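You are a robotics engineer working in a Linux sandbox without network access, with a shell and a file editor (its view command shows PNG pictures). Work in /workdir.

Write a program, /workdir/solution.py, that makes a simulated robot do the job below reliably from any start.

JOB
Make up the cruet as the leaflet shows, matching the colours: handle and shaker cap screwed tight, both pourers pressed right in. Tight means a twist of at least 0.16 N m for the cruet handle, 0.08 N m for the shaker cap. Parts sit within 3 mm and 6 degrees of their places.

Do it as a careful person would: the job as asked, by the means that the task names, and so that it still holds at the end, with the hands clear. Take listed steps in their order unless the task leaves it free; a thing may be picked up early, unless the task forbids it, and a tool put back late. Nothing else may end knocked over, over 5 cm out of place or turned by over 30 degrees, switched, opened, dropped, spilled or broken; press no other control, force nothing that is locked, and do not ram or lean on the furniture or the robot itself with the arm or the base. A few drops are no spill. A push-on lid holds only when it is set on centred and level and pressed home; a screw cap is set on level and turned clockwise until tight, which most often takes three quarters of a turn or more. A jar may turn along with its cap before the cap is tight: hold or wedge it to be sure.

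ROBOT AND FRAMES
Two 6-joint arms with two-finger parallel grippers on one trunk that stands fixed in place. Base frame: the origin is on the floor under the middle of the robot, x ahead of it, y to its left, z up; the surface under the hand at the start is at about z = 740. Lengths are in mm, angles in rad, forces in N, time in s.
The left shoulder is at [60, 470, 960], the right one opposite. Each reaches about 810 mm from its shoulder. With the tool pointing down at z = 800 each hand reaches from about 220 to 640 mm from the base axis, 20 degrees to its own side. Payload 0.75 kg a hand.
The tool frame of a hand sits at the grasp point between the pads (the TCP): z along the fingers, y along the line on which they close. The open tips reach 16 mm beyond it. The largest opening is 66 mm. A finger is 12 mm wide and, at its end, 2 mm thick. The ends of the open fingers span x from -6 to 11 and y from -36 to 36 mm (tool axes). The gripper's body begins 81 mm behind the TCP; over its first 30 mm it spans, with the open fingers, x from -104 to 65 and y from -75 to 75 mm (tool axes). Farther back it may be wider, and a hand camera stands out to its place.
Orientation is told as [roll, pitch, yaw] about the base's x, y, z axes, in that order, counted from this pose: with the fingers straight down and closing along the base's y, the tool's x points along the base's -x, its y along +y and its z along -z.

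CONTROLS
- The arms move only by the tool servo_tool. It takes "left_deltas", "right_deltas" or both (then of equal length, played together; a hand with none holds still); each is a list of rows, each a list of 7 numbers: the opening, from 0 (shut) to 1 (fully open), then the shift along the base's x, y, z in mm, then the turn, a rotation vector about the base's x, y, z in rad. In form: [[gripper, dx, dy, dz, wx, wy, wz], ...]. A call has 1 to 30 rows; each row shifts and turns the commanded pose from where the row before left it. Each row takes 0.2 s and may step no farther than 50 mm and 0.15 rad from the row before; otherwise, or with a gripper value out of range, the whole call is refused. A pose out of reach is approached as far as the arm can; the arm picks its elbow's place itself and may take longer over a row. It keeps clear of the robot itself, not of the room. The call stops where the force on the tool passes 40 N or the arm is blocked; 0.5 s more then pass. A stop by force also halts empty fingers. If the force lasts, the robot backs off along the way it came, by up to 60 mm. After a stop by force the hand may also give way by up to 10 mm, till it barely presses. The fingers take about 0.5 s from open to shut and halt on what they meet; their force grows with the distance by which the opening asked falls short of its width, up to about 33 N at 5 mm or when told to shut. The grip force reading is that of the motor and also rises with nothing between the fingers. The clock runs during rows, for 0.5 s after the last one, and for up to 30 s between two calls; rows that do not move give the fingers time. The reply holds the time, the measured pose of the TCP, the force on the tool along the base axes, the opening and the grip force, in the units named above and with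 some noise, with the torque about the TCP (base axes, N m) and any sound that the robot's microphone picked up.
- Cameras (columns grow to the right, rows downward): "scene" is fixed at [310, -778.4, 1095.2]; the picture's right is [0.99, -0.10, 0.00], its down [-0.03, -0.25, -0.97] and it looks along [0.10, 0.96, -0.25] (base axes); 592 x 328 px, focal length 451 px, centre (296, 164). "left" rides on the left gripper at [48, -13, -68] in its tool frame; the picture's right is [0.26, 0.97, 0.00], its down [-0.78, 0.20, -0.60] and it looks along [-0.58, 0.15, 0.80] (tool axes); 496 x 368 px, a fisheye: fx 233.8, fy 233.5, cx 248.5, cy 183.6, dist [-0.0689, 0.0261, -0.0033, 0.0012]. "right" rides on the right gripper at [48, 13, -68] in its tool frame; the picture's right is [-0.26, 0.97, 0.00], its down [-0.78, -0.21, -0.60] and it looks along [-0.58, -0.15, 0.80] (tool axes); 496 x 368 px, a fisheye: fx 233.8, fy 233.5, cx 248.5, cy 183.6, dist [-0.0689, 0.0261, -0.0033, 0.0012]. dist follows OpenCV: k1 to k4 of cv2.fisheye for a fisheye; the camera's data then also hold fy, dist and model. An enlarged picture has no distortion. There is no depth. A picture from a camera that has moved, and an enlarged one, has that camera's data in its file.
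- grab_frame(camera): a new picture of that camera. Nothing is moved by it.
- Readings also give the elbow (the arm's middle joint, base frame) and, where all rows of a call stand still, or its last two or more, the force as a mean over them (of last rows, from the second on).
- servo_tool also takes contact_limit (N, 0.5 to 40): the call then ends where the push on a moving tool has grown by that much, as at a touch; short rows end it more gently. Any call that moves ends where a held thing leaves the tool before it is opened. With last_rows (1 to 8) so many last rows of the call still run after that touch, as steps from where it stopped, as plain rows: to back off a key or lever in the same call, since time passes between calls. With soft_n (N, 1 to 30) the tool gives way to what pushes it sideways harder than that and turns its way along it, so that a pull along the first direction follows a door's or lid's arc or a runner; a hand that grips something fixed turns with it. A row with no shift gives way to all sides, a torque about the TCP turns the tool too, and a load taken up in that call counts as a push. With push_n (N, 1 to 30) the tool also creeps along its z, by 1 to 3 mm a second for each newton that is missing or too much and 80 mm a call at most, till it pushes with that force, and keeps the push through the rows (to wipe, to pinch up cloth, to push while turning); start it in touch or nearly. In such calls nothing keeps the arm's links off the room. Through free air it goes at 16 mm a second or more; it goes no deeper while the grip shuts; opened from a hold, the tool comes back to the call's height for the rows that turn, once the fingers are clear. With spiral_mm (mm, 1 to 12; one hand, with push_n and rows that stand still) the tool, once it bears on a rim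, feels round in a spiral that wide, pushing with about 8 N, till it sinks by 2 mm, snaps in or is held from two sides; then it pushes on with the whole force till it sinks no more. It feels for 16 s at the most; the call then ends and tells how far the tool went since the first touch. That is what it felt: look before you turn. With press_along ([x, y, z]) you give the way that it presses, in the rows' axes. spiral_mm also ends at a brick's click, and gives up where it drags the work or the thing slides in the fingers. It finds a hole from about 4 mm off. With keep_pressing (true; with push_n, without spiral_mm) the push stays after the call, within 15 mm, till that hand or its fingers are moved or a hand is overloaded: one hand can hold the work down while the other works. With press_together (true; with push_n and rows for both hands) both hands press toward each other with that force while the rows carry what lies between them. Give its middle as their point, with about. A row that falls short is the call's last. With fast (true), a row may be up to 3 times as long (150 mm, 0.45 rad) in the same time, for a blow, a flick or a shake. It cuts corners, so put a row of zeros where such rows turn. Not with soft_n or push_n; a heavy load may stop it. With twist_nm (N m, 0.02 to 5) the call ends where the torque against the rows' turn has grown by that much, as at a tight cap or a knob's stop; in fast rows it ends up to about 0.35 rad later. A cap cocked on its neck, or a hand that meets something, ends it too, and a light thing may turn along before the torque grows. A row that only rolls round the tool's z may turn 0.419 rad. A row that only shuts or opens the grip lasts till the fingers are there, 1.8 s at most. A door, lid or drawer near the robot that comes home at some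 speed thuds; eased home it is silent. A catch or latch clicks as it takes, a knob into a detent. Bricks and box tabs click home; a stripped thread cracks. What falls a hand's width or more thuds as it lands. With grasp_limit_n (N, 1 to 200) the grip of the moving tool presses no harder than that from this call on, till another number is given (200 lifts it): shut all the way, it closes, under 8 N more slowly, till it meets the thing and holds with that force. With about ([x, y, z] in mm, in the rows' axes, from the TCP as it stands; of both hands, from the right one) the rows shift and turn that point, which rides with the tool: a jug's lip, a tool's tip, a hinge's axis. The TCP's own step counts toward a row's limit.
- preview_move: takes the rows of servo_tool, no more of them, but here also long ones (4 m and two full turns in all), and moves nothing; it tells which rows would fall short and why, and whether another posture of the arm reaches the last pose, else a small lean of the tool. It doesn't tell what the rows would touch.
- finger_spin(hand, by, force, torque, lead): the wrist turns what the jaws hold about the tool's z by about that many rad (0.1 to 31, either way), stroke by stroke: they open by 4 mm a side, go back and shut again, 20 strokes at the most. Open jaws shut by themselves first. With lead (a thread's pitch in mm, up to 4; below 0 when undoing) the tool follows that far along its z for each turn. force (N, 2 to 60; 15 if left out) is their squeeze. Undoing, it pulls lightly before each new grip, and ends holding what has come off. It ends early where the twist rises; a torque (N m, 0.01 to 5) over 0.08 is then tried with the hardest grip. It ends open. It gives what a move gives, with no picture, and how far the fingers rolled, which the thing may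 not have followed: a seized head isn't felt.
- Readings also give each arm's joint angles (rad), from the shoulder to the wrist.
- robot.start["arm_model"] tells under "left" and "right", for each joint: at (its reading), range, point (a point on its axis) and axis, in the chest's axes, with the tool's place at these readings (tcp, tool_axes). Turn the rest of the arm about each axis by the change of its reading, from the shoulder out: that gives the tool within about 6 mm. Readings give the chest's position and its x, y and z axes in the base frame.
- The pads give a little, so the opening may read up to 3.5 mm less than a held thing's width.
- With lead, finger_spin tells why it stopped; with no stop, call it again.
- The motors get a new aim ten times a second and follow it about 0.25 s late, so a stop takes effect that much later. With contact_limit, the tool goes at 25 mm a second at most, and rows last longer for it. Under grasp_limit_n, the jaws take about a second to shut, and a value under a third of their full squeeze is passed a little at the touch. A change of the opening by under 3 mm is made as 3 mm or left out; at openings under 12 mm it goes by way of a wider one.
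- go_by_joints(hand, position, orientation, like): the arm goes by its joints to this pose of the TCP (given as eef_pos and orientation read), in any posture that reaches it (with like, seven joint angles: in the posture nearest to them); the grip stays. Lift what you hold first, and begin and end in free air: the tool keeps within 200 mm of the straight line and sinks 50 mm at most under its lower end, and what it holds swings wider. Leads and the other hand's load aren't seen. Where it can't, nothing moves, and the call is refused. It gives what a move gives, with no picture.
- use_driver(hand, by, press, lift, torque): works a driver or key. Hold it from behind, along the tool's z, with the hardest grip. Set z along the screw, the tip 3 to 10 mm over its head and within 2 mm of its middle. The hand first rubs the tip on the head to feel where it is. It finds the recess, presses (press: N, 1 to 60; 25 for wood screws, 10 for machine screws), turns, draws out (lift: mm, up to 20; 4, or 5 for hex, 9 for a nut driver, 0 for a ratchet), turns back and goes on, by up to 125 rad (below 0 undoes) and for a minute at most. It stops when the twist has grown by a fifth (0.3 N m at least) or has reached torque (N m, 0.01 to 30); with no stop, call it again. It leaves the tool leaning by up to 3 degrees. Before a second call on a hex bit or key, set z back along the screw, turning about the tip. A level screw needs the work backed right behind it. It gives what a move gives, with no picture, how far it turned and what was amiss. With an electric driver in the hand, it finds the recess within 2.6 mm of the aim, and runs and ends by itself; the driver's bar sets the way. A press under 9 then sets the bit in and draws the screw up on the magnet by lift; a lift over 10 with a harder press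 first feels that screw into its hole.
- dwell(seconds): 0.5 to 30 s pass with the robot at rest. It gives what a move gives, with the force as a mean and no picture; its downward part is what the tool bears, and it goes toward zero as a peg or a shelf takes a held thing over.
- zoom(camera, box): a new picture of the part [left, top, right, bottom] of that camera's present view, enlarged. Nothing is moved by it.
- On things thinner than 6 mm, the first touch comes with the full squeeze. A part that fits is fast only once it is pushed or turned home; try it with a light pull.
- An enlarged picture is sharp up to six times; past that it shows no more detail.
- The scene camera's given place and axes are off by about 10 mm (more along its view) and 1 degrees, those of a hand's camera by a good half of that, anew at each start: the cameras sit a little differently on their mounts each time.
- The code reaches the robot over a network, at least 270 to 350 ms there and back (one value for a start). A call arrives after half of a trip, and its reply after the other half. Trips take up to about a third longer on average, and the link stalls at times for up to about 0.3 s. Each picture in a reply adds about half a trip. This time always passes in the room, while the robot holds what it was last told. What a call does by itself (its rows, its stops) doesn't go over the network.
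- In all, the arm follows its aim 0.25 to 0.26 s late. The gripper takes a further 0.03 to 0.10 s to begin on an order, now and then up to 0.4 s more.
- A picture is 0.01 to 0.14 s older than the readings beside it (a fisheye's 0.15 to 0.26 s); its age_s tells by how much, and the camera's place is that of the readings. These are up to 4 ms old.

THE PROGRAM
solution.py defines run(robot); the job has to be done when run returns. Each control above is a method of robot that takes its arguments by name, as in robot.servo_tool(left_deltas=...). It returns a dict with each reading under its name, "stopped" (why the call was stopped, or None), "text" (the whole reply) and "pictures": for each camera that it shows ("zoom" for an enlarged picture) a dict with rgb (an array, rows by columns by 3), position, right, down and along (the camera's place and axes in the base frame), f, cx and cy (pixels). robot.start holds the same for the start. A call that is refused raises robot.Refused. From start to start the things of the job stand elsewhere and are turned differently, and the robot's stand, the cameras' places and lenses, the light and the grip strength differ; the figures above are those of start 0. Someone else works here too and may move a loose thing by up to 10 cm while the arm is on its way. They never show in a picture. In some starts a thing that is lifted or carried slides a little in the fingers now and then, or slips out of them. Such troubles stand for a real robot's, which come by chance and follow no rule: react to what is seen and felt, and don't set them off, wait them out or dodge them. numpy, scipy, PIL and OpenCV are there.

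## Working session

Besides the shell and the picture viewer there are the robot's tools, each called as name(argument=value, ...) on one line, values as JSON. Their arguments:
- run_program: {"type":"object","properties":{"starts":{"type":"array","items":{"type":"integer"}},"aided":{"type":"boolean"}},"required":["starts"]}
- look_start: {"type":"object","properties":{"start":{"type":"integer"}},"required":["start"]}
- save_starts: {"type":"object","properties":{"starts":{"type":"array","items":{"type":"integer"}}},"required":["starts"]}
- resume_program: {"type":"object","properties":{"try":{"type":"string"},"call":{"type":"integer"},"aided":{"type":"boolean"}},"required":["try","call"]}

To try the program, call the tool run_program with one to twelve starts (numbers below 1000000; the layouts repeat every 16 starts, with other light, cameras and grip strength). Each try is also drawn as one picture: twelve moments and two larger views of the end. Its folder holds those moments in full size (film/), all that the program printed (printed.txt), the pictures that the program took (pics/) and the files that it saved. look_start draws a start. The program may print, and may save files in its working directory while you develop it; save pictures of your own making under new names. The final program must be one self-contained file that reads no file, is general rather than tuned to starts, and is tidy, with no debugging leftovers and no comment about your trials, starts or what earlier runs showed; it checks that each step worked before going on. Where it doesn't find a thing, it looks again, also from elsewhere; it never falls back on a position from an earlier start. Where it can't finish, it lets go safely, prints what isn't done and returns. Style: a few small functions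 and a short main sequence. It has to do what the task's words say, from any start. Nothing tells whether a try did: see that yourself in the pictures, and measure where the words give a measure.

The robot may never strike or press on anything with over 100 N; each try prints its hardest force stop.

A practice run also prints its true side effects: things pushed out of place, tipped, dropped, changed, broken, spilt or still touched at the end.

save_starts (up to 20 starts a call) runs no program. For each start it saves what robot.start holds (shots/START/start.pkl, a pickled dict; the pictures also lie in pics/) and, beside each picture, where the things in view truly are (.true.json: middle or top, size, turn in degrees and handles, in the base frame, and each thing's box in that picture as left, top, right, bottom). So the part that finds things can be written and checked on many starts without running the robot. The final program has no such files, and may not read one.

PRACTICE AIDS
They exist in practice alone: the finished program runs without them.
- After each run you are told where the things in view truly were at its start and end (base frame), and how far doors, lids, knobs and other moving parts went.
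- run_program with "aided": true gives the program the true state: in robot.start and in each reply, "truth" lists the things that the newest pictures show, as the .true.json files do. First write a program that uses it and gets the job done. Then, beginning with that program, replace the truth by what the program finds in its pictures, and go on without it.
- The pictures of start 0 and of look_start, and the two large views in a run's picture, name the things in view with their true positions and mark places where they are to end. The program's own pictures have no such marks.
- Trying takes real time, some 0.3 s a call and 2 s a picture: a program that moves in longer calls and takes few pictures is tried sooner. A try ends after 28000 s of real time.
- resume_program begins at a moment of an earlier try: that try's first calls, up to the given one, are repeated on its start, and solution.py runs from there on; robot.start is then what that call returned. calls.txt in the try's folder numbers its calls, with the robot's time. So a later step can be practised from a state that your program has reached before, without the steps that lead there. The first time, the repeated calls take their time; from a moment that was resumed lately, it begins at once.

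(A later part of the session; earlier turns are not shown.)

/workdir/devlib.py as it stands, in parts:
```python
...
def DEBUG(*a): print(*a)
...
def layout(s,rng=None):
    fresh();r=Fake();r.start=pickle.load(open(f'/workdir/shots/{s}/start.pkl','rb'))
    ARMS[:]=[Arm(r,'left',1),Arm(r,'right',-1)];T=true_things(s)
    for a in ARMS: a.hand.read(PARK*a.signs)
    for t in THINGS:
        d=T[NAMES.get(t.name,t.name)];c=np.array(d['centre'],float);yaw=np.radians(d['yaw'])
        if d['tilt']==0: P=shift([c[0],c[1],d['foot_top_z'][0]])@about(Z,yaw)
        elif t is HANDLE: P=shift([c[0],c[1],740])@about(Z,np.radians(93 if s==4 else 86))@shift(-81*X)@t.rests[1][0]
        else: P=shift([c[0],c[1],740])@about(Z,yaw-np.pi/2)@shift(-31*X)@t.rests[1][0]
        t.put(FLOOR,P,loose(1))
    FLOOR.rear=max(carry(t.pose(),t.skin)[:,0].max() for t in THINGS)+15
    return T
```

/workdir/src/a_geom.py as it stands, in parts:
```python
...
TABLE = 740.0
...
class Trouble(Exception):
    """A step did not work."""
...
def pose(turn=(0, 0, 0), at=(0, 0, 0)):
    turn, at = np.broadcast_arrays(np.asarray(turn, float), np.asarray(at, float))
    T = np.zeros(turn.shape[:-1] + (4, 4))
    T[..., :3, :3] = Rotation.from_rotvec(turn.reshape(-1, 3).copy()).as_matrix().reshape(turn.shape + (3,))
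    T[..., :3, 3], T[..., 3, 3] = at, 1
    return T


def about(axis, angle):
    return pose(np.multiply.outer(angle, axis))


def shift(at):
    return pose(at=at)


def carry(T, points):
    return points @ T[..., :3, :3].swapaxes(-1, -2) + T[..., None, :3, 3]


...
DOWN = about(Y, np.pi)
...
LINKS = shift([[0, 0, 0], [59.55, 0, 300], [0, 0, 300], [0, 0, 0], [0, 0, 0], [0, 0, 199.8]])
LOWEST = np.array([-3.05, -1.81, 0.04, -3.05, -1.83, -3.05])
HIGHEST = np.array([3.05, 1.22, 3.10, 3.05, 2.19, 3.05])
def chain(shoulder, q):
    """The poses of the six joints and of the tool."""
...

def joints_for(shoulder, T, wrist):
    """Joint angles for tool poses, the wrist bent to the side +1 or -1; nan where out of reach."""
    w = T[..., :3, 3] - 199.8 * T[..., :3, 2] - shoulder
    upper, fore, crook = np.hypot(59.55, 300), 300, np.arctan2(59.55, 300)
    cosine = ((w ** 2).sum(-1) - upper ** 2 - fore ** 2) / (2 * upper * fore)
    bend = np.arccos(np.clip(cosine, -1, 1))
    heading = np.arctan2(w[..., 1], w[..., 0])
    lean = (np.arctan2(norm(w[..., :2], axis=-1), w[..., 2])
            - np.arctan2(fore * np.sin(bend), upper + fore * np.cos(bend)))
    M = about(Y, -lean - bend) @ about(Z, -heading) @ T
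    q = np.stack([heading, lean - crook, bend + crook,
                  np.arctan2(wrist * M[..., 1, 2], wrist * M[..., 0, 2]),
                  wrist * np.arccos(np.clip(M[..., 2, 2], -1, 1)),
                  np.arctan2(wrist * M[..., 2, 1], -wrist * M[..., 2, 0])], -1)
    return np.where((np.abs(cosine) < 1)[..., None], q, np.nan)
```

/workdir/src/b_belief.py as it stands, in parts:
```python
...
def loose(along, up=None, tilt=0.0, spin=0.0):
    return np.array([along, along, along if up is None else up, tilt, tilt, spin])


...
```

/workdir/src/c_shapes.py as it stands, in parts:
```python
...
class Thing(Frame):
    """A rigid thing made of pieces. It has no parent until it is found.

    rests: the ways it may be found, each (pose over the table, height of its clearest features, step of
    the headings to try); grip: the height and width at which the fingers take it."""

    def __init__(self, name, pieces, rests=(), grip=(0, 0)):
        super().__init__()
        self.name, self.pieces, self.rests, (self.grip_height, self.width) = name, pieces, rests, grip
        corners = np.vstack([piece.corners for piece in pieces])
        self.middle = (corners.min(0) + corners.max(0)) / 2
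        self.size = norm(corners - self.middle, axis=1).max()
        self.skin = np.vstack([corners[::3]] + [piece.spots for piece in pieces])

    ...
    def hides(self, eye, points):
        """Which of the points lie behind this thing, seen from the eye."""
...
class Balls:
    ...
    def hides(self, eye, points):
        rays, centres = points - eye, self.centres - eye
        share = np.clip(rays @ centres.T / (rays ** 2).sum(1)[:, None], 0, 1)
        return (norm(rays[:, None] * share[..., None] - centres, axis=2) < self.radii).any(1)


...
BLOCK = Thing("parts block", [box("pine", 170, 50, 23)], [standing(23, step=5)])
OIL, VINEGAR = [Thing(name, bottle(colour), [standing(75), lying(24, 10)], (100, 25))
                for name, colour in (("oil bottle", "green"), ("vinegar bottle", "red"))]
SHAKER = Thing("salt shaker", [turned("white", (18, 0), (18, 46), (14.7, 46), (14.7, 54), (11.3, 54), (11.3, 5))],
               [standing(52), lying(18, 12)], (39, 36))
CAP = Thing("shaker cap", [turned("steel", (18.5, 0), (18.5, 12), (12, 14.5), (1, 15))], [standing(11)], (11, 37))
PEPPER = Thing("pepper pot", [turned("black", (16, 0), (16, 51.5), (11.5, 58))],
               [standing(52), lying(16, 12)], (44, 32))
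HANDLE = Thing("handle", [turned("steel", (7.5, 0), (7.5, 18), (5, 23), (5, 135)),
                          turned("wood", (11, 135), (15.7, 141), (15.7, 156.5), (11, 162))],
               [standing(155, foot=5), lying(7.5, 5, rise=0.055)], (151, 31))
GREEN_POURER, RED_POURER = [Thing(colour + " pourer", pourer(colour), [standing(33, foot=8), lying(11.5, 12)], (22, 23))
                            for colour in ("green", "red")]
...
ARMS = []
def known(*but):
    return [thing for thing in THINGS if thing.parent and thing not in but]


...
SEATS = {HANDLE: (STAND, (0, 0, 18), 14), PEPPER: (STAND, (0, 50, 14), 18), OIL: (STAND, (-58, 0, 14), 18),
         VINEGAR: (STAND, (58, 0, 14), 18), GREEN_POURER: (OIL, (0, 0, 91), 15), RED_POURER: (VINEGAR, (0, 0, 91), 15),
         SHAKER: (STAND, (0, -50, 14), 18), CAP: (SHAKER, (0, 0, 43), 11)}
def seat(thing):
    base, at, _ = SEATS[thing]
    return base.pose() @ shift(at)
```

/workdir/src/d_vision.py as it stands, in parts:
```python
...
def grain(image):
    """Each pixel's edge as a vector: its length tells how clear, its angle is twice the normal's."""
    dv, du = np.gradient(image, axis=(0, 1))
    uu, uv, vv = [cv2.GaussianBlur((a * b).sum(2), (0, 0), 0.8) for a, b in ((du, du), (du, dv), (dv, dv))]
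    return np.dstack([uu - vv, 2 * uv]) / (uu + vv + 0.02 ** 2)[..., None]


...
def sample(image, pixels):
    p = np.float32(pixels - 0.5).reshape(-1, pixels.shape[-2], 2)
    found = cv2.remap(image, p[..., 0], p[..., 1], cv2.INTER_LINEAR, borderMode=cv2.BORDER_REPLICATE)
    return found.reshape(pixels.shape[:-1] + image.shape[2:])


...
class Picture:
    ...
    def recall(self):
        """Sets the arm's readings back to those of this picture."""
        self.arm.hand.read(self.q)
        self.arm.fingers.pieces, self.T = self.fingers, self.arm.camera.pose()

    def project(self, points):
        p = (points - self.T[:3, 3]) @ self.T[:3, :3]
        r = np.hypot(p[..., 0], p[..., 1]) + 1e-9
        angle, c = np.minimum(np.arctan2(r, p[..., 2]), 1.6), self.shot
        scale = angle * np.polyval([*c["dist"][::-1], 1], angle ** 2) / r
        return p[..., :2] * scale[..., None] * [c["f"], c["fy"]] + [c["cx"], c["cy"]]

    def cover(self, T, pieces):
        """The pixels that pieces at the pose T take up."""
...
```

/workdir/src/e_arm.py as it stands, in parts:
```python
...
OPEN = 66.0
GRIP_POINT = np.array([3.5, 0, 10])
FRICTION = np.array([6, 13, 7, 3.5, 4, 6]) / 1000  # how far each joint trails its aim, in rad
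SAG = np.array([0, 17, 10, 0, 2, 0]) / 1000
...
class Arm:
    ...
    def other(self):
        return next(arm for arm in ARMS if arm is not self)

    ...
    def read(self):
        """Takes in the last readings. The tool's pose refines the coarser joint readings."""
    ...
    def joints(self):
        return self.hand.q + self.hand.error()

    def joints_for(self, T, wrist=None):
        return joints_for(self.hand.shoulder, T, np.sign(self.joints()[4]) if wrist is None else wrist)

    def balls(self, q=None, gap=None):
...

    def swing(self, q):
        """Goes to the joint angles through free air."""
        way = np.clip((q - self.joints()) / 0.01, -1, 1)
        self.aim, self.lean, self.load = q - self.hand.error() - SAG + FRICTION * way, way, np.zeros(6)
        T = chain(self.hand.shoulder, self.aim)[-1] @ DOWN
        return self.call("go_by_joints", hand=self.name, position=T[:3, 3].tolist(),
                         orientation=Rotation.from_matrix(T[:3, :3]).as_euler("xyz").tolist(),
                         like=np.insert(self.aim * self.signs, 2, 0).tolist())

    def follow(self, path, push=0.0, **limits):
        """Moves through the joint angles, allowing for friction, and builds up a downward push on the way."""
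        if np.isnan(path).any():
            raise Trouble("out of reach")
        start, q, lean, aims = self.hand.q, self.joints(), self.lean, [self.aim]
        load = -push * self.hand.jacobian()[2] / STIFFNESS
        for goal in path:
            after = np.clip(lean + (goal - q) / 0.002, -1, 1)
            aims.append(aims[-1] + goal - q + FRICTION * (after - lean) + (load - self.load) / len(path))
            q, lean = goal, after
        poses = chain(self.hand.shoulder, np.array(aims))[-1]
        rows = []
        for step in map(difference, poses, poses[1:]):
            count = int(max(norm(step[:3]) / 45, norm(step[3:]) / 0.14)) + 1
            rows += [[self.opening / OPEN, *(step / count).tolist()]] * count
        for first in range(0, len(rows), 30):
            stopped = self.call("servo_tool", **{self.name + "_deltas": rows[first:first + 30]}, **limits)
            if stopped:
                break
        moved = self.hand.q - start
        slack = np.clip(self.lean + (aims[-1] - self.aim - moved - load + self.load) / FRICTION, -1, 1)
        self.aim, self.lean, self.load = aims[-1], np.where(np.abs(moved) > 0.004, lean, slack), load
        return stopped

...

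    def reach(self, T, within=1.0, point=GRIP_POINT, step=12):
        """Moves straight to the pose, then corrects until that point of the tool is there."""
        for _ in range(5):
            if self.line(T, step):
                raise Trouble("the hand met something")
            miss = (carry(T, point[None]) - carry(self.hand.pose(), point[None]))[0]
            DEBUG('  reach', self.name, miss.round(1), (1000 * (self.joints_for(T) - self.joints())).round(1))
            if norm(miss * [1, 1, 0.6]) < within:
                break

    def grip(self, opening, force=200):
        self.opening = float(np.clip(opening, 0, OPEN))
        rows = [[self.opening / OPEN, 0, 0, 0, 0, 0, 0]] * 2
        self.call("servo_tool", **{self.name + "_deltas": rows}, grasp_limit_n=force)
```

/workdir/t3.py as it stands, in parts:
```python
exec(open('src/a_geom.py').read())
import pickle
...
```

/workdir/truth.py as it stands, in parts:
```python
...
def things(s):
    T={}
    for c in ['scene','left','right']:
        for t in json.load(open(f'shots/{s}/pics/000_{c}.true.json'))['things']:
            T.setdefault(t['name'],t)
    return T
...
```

View /workdir/start0/pics/000_scene.png

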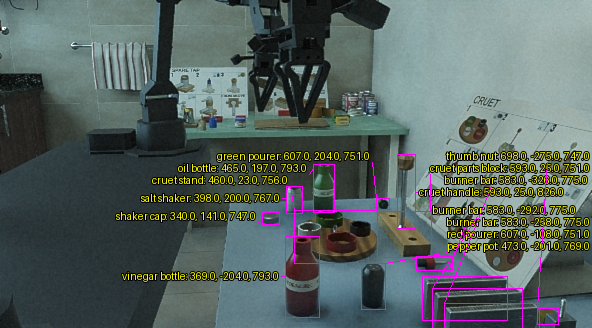

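```bash
cd /workdir; cat mont.py truth.py t9.py t6.py; ls runs; ls runs/008_start16; python3 -c "
from truth import things
import json
for s in (0,5):
  for k,v in things(s).items(): print(s,k,v)
"
```

```text
import sys
from PIL import Image, ImageDraw
def mont(fs,cols,out='v/m.png',scale=1):
    ims=[Image.open(f).convert('RGB') if isinstance(f,str) else Image.fromarray(f) for f in fs]
    if scale!=1: ims=[i.resize((int(i.width*scale),int(i.height*scale)),Image.LANCZOS) for i in ims]
    w=max(i.width for i in ims);h=max(i.height for i in ims)
    W=Image.new('RGB',(w*cols,h*((len(ims)+cols-1)//cols)))
    for k,i in enumerate(ims):
        W.paste(i,((k%cols)*w,(k//cols)*h))
        if isinstance(fs[k],str): ImageDraw.Draw(W).text(((k%cols)*w+2,(k//cols)*h+2),fs[k].split('/')[-1][:-4],fill=(255,255,0))
    W.save(out)
if __name__=='__main__': mont(sys.argv[3:],int(sys.argv[1]),scale=float(sys.argv[2]))
import json,glob
def things(s):
    T={}
    for c in ['scene','left','right']:
        for t in json.load(open(f'shots/{s}/pics/000_{c}.true.json'))['things']:
            T.setdefault(t['name'],t)
    return T
if __name__=='__main__':
  names=['cruet stand','cruet parts block','cruet handle','green pourer','red pourer','oil bottle','vinegar bottle','salt shaker','shaker cap','pepper pot','slotted block']
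  for n in names:
    print(n)
    for s in range(16):
        t=things(s).get(n)
        print('  ',s,t and (t['centre'],t['size'],t['yaw'],t['tilt'],t['foot_top_z'],{k:v for k,v in t.items() if k not in('name','centre','size','yaw','tilt','foot_top_z','box')}))
  print(set(k for s in range(16) for k in things(s)))
  for s in range(16): print(s,json.load(open(f'shots/{s}/pics/000_scene.json')))
exec(open('devlib.py').read())
for s in range(16):
    T=layout(s);DEBUG=lambda *a:None;out=[];t0=time.time()
    b=T.get('slotted block');bar=None
    if b: bar=Thing('b',[box('steel',112,98,63)]);bar.put(FLOOR,shift([*b['centre'][:2],740]),loose(0))
    for t in SEATS:
        r=choose_grasp(t,seat(t))
        if r is None: out.append(t.name[:4]+' NONE')
        else:
            arm,w,G=r;q=arm.joints_for(t.pose()@G,w);B=arm.balls(q,t.width+14)
            sc=merit(arm,with_approach((t.pose()@G)[None]),w,t.width+14)[0]
            al=np.degrees(np.arctan2(G[2,0],-G[2,2]))
            th=merit(arm,with_approach(seat(t)@SPINS@G),1,t.width+14,[t]).max(),merit(arm,with_approach(seat(t)@SPINS@G),-1,t.width+14,[t]).max()
            d=(bar.distance(B.centres)-B.radii).min() if bar else 99
            out.append('%s %s%+d %.1f/%.1f%s'%(t.name[:4],arm.name[0],round(al),sc,max(th),' BURN%d'%d if d<15 else ''))
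        t.put(SEATS[t][0],seat(t),loose(0))
    print(s,' | '.join(out),round(time.time()-t0))
exec(open('devlib.py').read())
for s in range(16,24):
    pics,truth=load(f'008_start{s}');t0=time.time();print('==',s)
    for a in ARMS:
        P=[p for p in pics if p.arm is a]
        Picture(a,dict(P[0].shot,rgb=np.mean([p.shot['rgb'] for p in P],0))).fit(a.fingers)
    assert any(find(STAND,[p]) for p in pics)
    for p in pics: p.recall();p.fit(STAND)
    for t in THINGS[1:]: find(t,pics)
    off=STAND.centre()-true_centre(truth,STAND)
    print(off.round(1),[t.parent and float(norm((t.centre()-off-true_centre(truth,t))[:2]).round(1)) for t in THINGS],round(time.time()-t0))
002_start1
003_start11
004_start0
005_start0
006_start14
006_start4
007_start4
008_start16
008_start17
008_start18
008_start19
008_start20
008_start21
008_start22
008_start23
calls.txt
film
film.png
log.pkl
pics
printed.txt
solution.py
0 cruet stand {'name': 'cruet stand', 'centre': [460.0, 23.0, 756.0], 'size': [190.0, 160.0, 32.0], 'yaw': -89.0, 'tilt': 0, 'foot_top_z': [740.0, 772.0], 'box': [294, 210, 377, 263]}
0 oil bottle {'name': 'oil bottle', 'centre': [465.0, 197.0, 793.0], 'size': [48.0, 48.0, 106.0], 'yaw': 21.0, 'tilt': 0, 'foot_top_z': [740.0, 846.0], 'box': [313, 164, 334, 212]}
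0 vinegar bottle {'name': 'vinegar bottle', 'centre': [369.0, -204.0, 793.0], 'size': [48.0, 48.0, 106.0], 'yaw': -140.0, 'tilt': 0, 'foot_top_z': [740.0, 846.0], 'box': [285, 236, 319, 317]}
0 salt shaker {'name': 'salt shaker', 'centre': [398.0, 200.0, 767.0], 'size': [36.0, 36.0, 54.0], 'yaw': -84.0, 'tilt': 0, 'foot_top_z': [740.0, 794.0], 'box': [286, 186, 302, 213]}
0 pepper pot {'name': 'pepper pot', 'centre': [473.0, -201.0, 769.0], 'size': [32.0, 32.0, 58.0], 'yaw': -108.0, 'tilt': 0, 'foot_top_z': [740.0, 798.0], 'box': [361, 263, 385, 309]}
0 cruet handle {'name': 'cruet handle', 'centre': [593.0, 25.0, 826.0], 'size': [32.0, 32.0, 162.0], 'yaw': 90.0, 'tilt': 0, 'foot_top_z': [745.0, 907.0], 'box': [397, 154, 415, 228]}
0 green pourer {'name': 'green pourer', 'centre': [607.0, 204.0, 751.0], 'size': [23.0, 23.0, 62.0], 'yaw': 176.0, 'tilt': 90, 'foot_top_z': [738.0, 765.0], 'box': [376, 198, 389, 209]}
0 red pourer {'name': 'red pourer', 'centre': [607.0, -108.0, 751.0], 'size': [23.0, 23.0, 62.0], 'yaw': 88.0, 'tilt': 90, 'foot_top_z': [738.0, 765.0], 'box': [416, 256, 452, 270]}
0 shaker cap {'name': 'shaker cap', 'centre': [340.0, 141.0, 747.0], 'size': [37.0, 37.0, 15.0], 'yaw': 75.0, 'tilt': 0, 'foot_top_z': [740.0, 755.0], 'box': [262, 212, 279, 224]}
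0 burner bar {'name': 'burner bar', 'centre': [583.0, -258.0, 775.0], 'size': [12.0, 110.0, 55.0], 'yaw': -90.0, 'tilt': 0, 'foot_top_z': [748.0, 803.0], 'box': [422, 276, 507, 320]}
0 slotted block {'name': 'slotted block', 'centre': [583.0, -292.0, 751.0], 'size': [96.0, 80.0, 22.0], 'yaw': -90.0, 'tilt': 0, 'foot_top_z': [740.0, 762.0]}
0 cruet parts block {'name': 'cruet parts block', 'centre': [593.0, 25.0, 751.0], 'size': [170.0, 50.0, 23.0], 'yaw': -90.0, 'tilt': 0, 'foot_top_z': [740.0, 763.0], 'box': [377, 211, 431, 257]}
0 thumb nut {'name': 'thumb nut', 'centre': [698.0, -275.0, 747.0], 'size': [28.0, 28.0, 14.0], 'yaw': 90.0, 'tilt': 0, 'foot_top_z': [740.0, 754.0], 'box': [537, 308, 558, 324]}
5 cruet stand {'name': 'cruet stand', 'centre': [398.0, 75.0, 756.0], 'size': [190.0, 160.0, 32.0], 'yaw': -90.0, 'tilt': 0, 'foot_top_z': [740.0, 772.0], 'box': [256, 196, 316, 233]}
5 oil bottle {'name': 'oil bottle', 'centre': [553.0, 236.0, 793.0], 'size': [48.0, 48.0, 106.0], 'yaw': -75.0, 'tilt': 0, 'foot_top_z': [740.0, 846.0], 'box': [199, 197, 221, 245]}
5 vinegar bottle {'name': 'vinegar bottle', 'centre': [259.0, -110.0, 793.0], 'size': [48.0, 48.0, 106.0], 'yaw': 12.0, 'tilt': 0, 'foot_top_z': [740.0, 846.0], 'box': [333, 162, 350, 200]}
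5 salt shaker {'name': 'salt shaker', 'centre': [444.0, 262.0, 767.0], 'size': [36.0, 36.0, 54.0], 'yaw': -128.0, 'tilt': 0, 'foot_top_z': [740.0, 794.0], 'box': [245, 225, 261, 253]}
5 pepper pot {'name': 'pepper pot', 'centre': [398.0, -200.0, 769.0], 'size': [32.0, 32.0, 58.0], 'yaw': -91.0, 'tilt': 0, 'foot_top_z': [740.0, 798.0], 'box': [295, 167, 305, 186]}
5 cruet handle {'name': 'cruet handle', 'centre': [561.0, 85.0, 826.0], 'size': [32.0, 32.0, 162.0], 'yaw': 87.0, 'tilt': 0, 'foot_top_z': [745.0, 907.0], 'box': [218, 155, 230, 209]}
5 green pourer {'name': 'green pourer', 'centre': [564.0, 144.0, 779.0], 'size': [23.0, 23.0, 62.0], 'yaw': -93.0, 'tilt': 0, 'foot_top_z': [748.0, 810.0], 'box': [216, 199, 222, 218]}
5 red pourer {'name': 'red pourer', 'centre': [499.0, -102.0, 751.0], 'size': [23.0, 23.0, 62.0], 'yaw': -110.0, 'tilt': 90, 'foot_top_z': [738.0, 765.0], 'box': [253, 185, 273, 193]}
5 shaker cap {'name': 'shaker cap', 'centre': [339.0, 243.0, 747.0], 'size': [37.0, 37.0, 15.0], 'yaw': 79.0, 'tilt': 0, 'foot_top_z': [740.0, 755.0], 'box': [292, 240, 308, 252]}
5 cruet parts block {'name': 'cruet parts block', 'centre': [561.0, 85.0, 751.0], 'size': [170.0, 50.0, 23.0], 'yaw': -93.0, 'tilt': 0, 'foot_top_z': [740.0, 763.0], 'box': [219, 196, 244, 230]}
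5 burner bar {'name': 'burner bar', 'centre': [533.0, -208.0, 775.0], 'size': [12.0, 110.0, 55.0], 'yaw': -90.0, 'tilt': 0, 'foot_top_z': [748.0, 803.0], 'box': [242, 162, 276, 181]}
5 slotted block {'name': 'slotted block', 'centre': [533.0, -242.0, 751.0], 'size': [96.0, 80.0, 22.0], 'yaw': -90.0, 'tilt': 0, 'foot_top_z': [740.0, 762.0], 'box': [247, 176, 272, 184]}
```

```bash
cd /workdir; cp -r src src_old1; python3 - <<'E'
import re
def sub(f,a,b,n=1):
    s=open(f).read(); assert a in s,(f,a); open(f,'w').write(s.replace(a,b) if n==0 else s.replace(a,b,n))
f='src/a_geom.py'
sub(f,'''def joints_for(shoulder, T, wrist):
    """Joint angles for tool poses, the wrist bent to the side +1 or -1; nan where out of reach."""''','''def joints_for(shoulder, T):
    """Joint angles for tool poses; nan where out of reach."""''')
sub(f,'''    q = np.stack([heading, lean - crook, bend + crook,
                  np.arctan2(wrist * M[..., 1, 2], wrist * M[..., 0, 2]),
                  wrist * np.arccos(np.clip(M[..., 2, 2], -1, 1)),
                  np.arctan2(wrist * M[..., 2, 1], -wrist * M[..., 2, 0])], -1)''','''    q = np.stack([heading, lean - crook, bend + crook, np.arctan2(M[..., 1, 2], M[..., 0, 2]),
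                  np.arccos(np.clip(M[..., 2, 2], -1, 1)), np.arctan2(M[..., 2, 1], -M[..., 2, 0])], -1)''')
sub(f,'LOWEST = np.array([-3.05, -1.81, 0.04, -3.05, -1.83, -3.05])','LOWEST = np.array([-3.05, -1.81, 0.5, -3.05, 0.2, -3.05])')
f='src/c_shapes.py'
sub(f,'''the headings to try); grip: the height and width at which the fingers take it."""''','''the headings to try); grip: (height, width, how far the fingertips reach past) where it is taken."""''')
sub(f,'''grip=(0, 0)):''','''grip=(0, 0, 0)):''')
sub(f,'''        self.name, self.pieces, self.rests, (self.grip_height, self.width) = name, pieces, rests, grip
''','''        self.name, self.pieces, self.rests = name, pieces, rests
        self.grip_height, self.width, self.pinch = grip[0], grip[1], np.array([3.5, 0, 16 - grip[2]])
''')
sub(f,'(100, 25))','(100, 25, 6))');sub(f,'(39, 36))','(39, 36, 6))');sub(f,'(11, 37))','(11, 37, 6))');sub(f,'(44, 32))','(44, 32, 6))');sub(f,'(151, 31))','(151, 31, 6))');sub(f,'(22, 23))','(22, 23, 3.5))')
f='src/e_arm.py'
sub(f,'''GRIP_POINT = np.array([3.5, 0, 10])
''','')
sub(f,'''    def joints_for(self, T, wrist=None):
        return joints_for(self.hand.shoulder, T, np.sign(self.joints()[4]) if wrist is None else wrist)
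''','''    def joints_for(self, T):
        return joints_for(self.hand.shoulder, T)
''')
s=open(f).read();a=s.index('    def swing');b=s.index('    def follow')
open(f,'w').write(s[:a]+s[b:])
sub(f,'point=GRIP_POINT','point=10 * Z')
E
cat > src/f_plan.py <<'E'

# ---------------------------------------------------------------- planning

SPINS = about(Z, np.radians(np.arange(0, 360, 10)))
TILTS = np.radians(np.arange(-110, 111, 5))
PARK = np.array([0.45, -0.45, 2.05, 0, 1.55, 0])


class Room:
    """What else is about: the robot's platform, the leaflet that leans behind the parts, other work."""

    def __init__(self):
        self.rear, self.clutter = 650, np.full(PLAN.shape[:2], 99.0)

    def chart(self, pictures):
        """Whatever shows edges on the table and is no part of the cruet is taken as clutter."""
        total, count, points = 0, 0, PLAN + (TABLE + 15) * Z
        for picture in pictures:
            picture.recall()
            pixels = picture.project(points)
            free = picture.free * np.prod([1 - picture.cover(thing.pose(), thing.pieces) for thing in known()], 0)
            weight = sample(free, pixels) * (300 / norm(points - picture.T[:3, 3], axis=2)).clip(0, 1) ** 3
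            busy = cv2.dilate(norm(grain(0.4 * picture.tint), axis=2), np.ones((7, 7)))
            total, count = total + weight * sample(busy, pixels), count + weight
        busy = np.uint8(cv2.GaussianBlur(total / (count + 0.3), (0, 0), 4) > 0.4)
        self.clutter = CELL * distance_transform_edt(1 - cv2.morphologyEx(busy, cv2.MORPH_OPEN, np.ones((13, 13))))
        self.rear = max(carry(thing.pose(), thing.skin)[:, 0].max() for thing in known()) + 15

    def distance(self, points):
        x, y, z = np.moveaxis(points - PLAN[0, 0], -1, 0)
        aside = map_coordinates(self.clutter, [y / CELL, x / CELL], order=1, mode="nearest")
        x = points[..., 0]
        return np.min([np.hypot((x - 195).clip(0), (z - 835).clip(0)), 0.82 * (self.rear - x) + 0.57 * (z - TABLE),
                       np.hypot(aside, (z - TABLE - 70).clip(0))], 0)


ROOM = Room()


def clearance(arm, q, gap=None, close=(), ignore=(), loaded=False):
    """How far the arm at the joint angles stays from the table and the things it may come close to, and from all else."""
    balls, held = arm.balls(q, gap), arm.held()
    points, radii = balls.centres, balls.radii
    if loaded and held:
        skin = carry(chain(arm.hand.shoulder, q)[-1] @ inv(arm.hand.pose()) @ held.pose(), held.skin)
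        points, radii = np.concatenate([points, skin], -2), np.r_[radii, np.zeros(len(held.skin))]
    near = [points[..., 2] - FLOOR.pose()[2, 3]] + [o.distance(points) for o in known(held, *ignore) if o in close]
    rest = [o.distance(points) for o in known(held, *ignore, *close) + [ROOM, arm.other().balls()]]
    return (np.min(near, 0) - radii).min(-1), (np.min(rest, 0) - radii).min(-1)


def merit(arm, poses, wanted=8, **how):
    """Rates runs of tool poses: 1 with ample reach and room, under 0 where they can't be done."""
    q = arm.joints_for(poses)
    score = np.nan_to_num(np.minimum(q - LOWEST, HIGHEST - q) / 0.25, nan=-1).min((-2, -1)).clip(-1, 1)
    score[(np.abs(np.diff(q, axis=-2)) > 1.5).any((-2, -1))] = -1
    for k in range(poses.shape[-3]):
        fine = score > 0
        if fine.any():
            near, rest = clearance(arm, q[fine, k], **how)
            score[fine] = np.min([score[fine], near / 2.5, (rest - 1.5) / wanted], 0)
    return score


def with_approach(tools):
    """Each tool pose with those that lead to it: backwards along the fingers, and straight up."""
    tools = tools[..., None, :, :]
    return np.concatenate([tools, tools @ shift(np.outer([-20, -45], Z)), shift([45 * Z]) @ tools], -3)


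def grasps(thing):
    """The tool's poses on the thing, for each tilt from its axis and each spin about it."""
    return SPINS @ (shift(thing.grip_height * Z) @ about(Y, TILTS) @ DOWN @ shift(-thing.pinch))[:, None]


def rate(arm, thing, tools, ignore=()):
    return merit(arm, with_approach(tools), gap=thing.width + 14, close=[thing, BLOCK, SEATS[thing][0]], ignore=ignore)


def choose_grasp(thing, goal):
    """The score, arm and tool pose on the thing that serve best to bring it to the goal."""
    options = []
    for arm in ARMS:
        here = rate(arm, thing, thing.pose() @ grasps(thing))
        there = rate(arm, thing, goal @ grasps(thing), [thing]).max(1, keepdims=True)
        worst = np.minimum(here, there)
        score = np.where(worst > 0, 2 + worst + 0.1 * (here + there) - 0.6 * np.abs(TILTS)[:, None], 0)
        best = np.unravel_index(score.argmax(), score.shape)
        DEBUG('  grasp', arm.name, round(score.max(), 2), np.degrees(TILTS[best[0]]).round(), best[1] * 10, here[best].round(2), there[best[0]].round(2))
        options.append((score.max(), arm, grasps(thing)[best]))
    return max(options, key=lambda option: option[0])


def route(arm, goal):
    """The clearest and shortest way to the goal's joint angles, by way of raised poses."""
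    def raised(q):
        T = chain(arm.hand.shoulder, q)[-1]
        inward = (arm.hand.shoulder - T[:3, 3]) * [1, 1, 0]
        lifts = [shift(up * Z + back * inward / norm(inward)) for up, back in
                 ((50, 0), (50, 50), (110, 0), (110, 60), (180, 40), (180, 120), (250, 140))]
        return [q] + [p for p in arm.joints_for(np.array(lifts) @ T) if np.abs(p - q).max() < 2 and (p > LOWEST).all()]

    def cost(a, b):
        if a is b:
            return 0
        q = np.linspace(a, b, 20)
        tips = chain(arm.hand.shoulder, q)[-1][:, :3, 3]
        needed = (at_ends - 1 + 0.2 * norm(tips[:, None] - ends, axis=2)).min(1).clip(None, 30)
        short = (needed - np.minimum(*clearance(arm, q, loaded=True))).max()
        return 1000 * max(short, 0) + norm(np.diff(tips, axis=0), axis=1).sum() + 60 * np.abs(b - a).max() + 40

    start = arm.joints()
    ends = chain(arm.hand.shoulder, np.array([start, goal]))[-1][:, :3, 3]
    at_ends = np.minimum(*clearance(arm, np.array([start, goal]), loaded=True))
    if cost(start, goal) < 1000:
        return [start, goal]
    ups = [(cost(start, q), q) for q in raised(start) + [PARK * arm.signs]]
    downs = [(cost(q, goal), q) for q in raised(goal)]
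    ways = [(up + cost(a, b) + down, [start, a, b, goal]) for up, a in ups for down, b in downs if up + down < 12000]
    total, way = min(ways, key=lambda way: way[0])
    DEBUG('  route', round(total))
    if total > 12000:
        raise Trouble("no free way for the arm")
    return way


def travel(arm, goal):
    way = route(arm, goal)
    steps = [np.linspace(a, b, int(np.abs(b - a).max() / 0.06) + 2)[1:] for a, b in zip(way, way[1:])]
    if arm.follow(np.vstack(steps)):
        raise Trouble("the arm was stopped on its way")


def park(arm):
    if np.abs(arm.joints() - PARK * arm.signs).max() > 0.1:
        travel(arm, PARK * arm.signs)


def viewpoint(arm, points, ignore=()):
    """The joint angles from which the arm's camera sees the points best; None if there are none."""
    target, camera = points.mean(0), arm.mount[:3, 3]
    grid = np.array(list(itertools.product(np.radians(np.arange(0, 360, 20)), np.radians([0, 15, 30, 45]), (160, 210, 270))))
    turn = about(Z, grid[:, 0]) @ about(Y, -grid[:, 1]) @ DOWN
    poses = shift(target) @ turn @ shift(-camera - np.outer(grid[:, 2], [-0.31, 0, 0.95]))
    score, found = merit(arm, poses[:, None], wanted=35), [(-9, None)]
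    for k in np.flatnonzero(score > 0.5):
        eye = carry(poses[k], camera[None])[0]
        hidden = np.any([o.hides(eye, points) for o in known(*ignore) + [arm.other().balls()]], 0)
        q = arm.joints_for(poses[k])
        found.append((0.5 * score[k] - 2 * hidden.mean() - grid[k, 2] / 300 + 0.3 * grid[k, 1]
                      - 0.05 * np.abs(q - arm.joints()).max(), q))
    return max(found, key=lambda view: view[0])[1]
E
sed -i 's/FLOOR.rear=/ROOM.rear=/' devlib.py
cat > t9.py <<'E'
exec(open('devlib.py').read())
for s in range(16):
    T=layout(s);DEBUG=lambda *a:None;out=[];t0=time.time()
    b=T.get('slotted block')
    if b: ROOM.clutter=norm((np.abs(PLAN[...,:2]-b['centre'][:2])-[65,58]).clip(0),axis=2)
    for t in SEATS:
        sc,arm,G=choose_grasp(t,seat(t))
        if not sc: out.append(t.name[:4]+' NONE')
        else:
            sc=rate(arm,t,(t.pose()@G)[None])[0]
            al=np.degrees(np.arccos(-G[2,2]))*np.sign(-G[2,0])
            th=rate(arm,t,seat(t)@SPINS@G,[t])
            out.append('%s %s%+d %.1f/%.1f n%d'%(t.name[:4],arm.name[0],round(al),sc,th.max(),(th>0.2).sum()))
        t.put(SEATS[t][0],seat(t),loose(0))
    print(s,' | '.join(out),round(time.time()-t0))
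print(chain(ARMS[0].hand.shoulder,PARK*ARMS[0].signs)[-1].round(2))
E
python3 t9.py
```

```text
0 hand l+40 1.0/1.0 n15 | pepp r-60 1.0/0.9 n2 | oil  l+0 1.0/1.0 n10 | vine r+10 1.0/1.0 n7 | gree l-60 0.9/1.0 n15 | red  r+105 0.4/0.9 n3 | salt l-20 1.0/1.0 n4 | shak l+15 1.0/1.0 n9 6
1 hand l-20 1.0/1.0 n30 | pepp r-35 1.0/0.9 n2 | oil  l+0 1.0/1.0 n10 | vine r+5 1.0/1.0 n9 | gree l-65 1.0/1.0 n11 | red  l-55 1.0/1.0 n6 | salt l-20 1.0/1.0 n4 | shak l+15 1.0/1.0 n9 5
2 hand l+25 1.0/1.0 n19 | pepp r+30 1.0/1.0 n4 | oil  l+0 1.0/1.0 n10 | vine r+0 1.0/1.0 n8 | gree l-90 1.0/1.0 n4 | red  r-35 1.0/1.0 n17 | salt l-20 1.0/1.0 n4 | shak l+15 1.0/1.0 n9 5
3 hand l+20 1.0/1.0 n20 | pepp r+35 1.0/1.0 n3 | oil  l+0 1.0/1.0 n9 | vine r+0 1.0/1.0 n10 | gree NONE | red  r+105 0.9/0.8 n2 | salt l-20 1.0/1.0 n4 | shak l+15 1.0/1.0 n9 5
4 hand l+80 0.9/1.0 n15 | pepp r+50 1.0/0.9 n2 | oil  l+0 1.0/1.0 n10 | vine r-5 1.0/1.0 n7 | gree l-35 0.9/1.0 n14 | red  NONE | salt l-20 1.0/1.0 n4 | shak l+15 1.0/1.0 n9 5
5 hand l+25 1.0/1.0 n23 | pepp r+55 1.0/0.9 n3 | oil  l+0 1.0/1.0 n10 | vine r+10 1.0/1.0 n7 | gree l-10 1.0/1.0 n16 | red  r-40 1.0/1.0 n14 | salt l-20 1.0/1.0 n4 | shak l+15 1.0/1.0 n9 5
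6 hand l-30 1.0/1.0 n17 | pepp l+35 1.0/1.0 n2 | oil  l+0 1.0/1.0 n10 | vine r+20 1.0/1.0 n8 | gree l-35 1.0/1.0 n15 | red  NONE | salt l-20 1.0/1.0 n4 | shak l+15 1.0/1.0 n9 5
7 hand l-20 1.0/1.0 n18 | pepp l+40 0.9/1.0 n4 | oil  l+0 1.0/1.0 n10 | vine r+0 1.0/1.0 n9 | gree l+105 0.1/1.0 n4 | red  r-90 1.0/1.0 n8 | salt l-20 1.0/1.0 n4 | shak l+15 1.0/1.0 n9 5
8 hand l+40 1.0/1.0 n15 | pepp l+40 0.9/0.7 n2 | oil  l+0 1.0/1.0 n10 | vine r+10 1.0/1.0 n7 | gree l-25 0.8/1.0 n13 | red  r-35 0.6/1.0 n12 | salt l-20 1.0/1.0 n4 | shak l+15 1.0/1.0 n9 5
9 hand r+35 1.0/1.0 n18 | pepp r+30 1.0/1.0 n3 | oil  l+0 1.0/1.0 n10 | vine r+0 1.0/1.0 n10 | gree l+95 0.9/1.0 n2 | red  r+80 1.0/1.0 n14 | salt l-20 1.0/1.0 n4 | shak l+15 1.0/1.0 n9 5
10 hand l+25 1.0/1.0 n14 | pepp l+45 0.7/1.0 n3 | oil  l+0 1.0/1.0 n10 | vine r-5 1.0/1.0 n6 | gree l-10 1.0/1.0 n12 | red  r-70 0.7/1.0 n14 | salt l-20 1.0/1.0 n4 | shak l+15 1.0/1.0 n9 5
11 hand l+30 1.0/1.0 n23 | pepp l-15 1.0/1.0 n2 | oil  l+0 1.0/1.0 n10 | vine r+10 1.0/1.0 n9 | gree l-15 0.9/1.0 n15 | red  r+75 0.9/1.0 n14 | salt l-20 1.0/1.0 n4 | shak l+15 1.0/1.0 n9 5
12 hand r-30 1.0/1.0 n17 | pepp l+40 0.8/1.0 n12 | oil  l-10 1.0/1.0 n12 | vine r-15 1.0/1.0 n3 | gree l+100 0.6/0.8 n3 | red  r-75 1.0/1.0 n6 | salt NONE | shak r+40 0.2/1.0 n8 5
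13 hand l-10 1.0/1.0 n35 | pepp l+25 1.0/1.0 n8 | oil  l+0 1.0/1.0 n10 | vine r-15 1.0/1.0 n6 | gree l+80 1.0/1.0 n13 | red  l-15 0.9/1.0 n16 | salt l-20 1.0/1.0 n4 | shak l+15 1.0/1.0 n9 5
14 hand l-55 0.6/1.0 n20 | pepp l-15 1.0/1.0 n2 | oil  l+0 1.0/1.0 n10 | vine r-15 1.0/1.0 n6 | gree l+0 1.0/1.0 n18 | red  r-35 0.6/1.0 n13 | salt l-20 1.0/1.0 n4 | shak l+15 1.0/1.0 n9 5
15 hand l+40 1.0/1.0 n16 | pepp r+65 1.0/0.8 n1 | oil  l+10 1.0/1.0 n9 | vine r+10 1.0/1.0 n7 | gree l+65 1.0/1.0 n15 | red  NONE | salt l-20 1.0/1.0 n4 | shak l+15 1.0/1.0 n9 5
[[  -0.9     0.43   -0.01  259.29]
 [   0.43    0.9     0.    373.73]
 [   0.01    0.     -1.   1047.48]
 [   0.      0.      0.      1.  ]]
```

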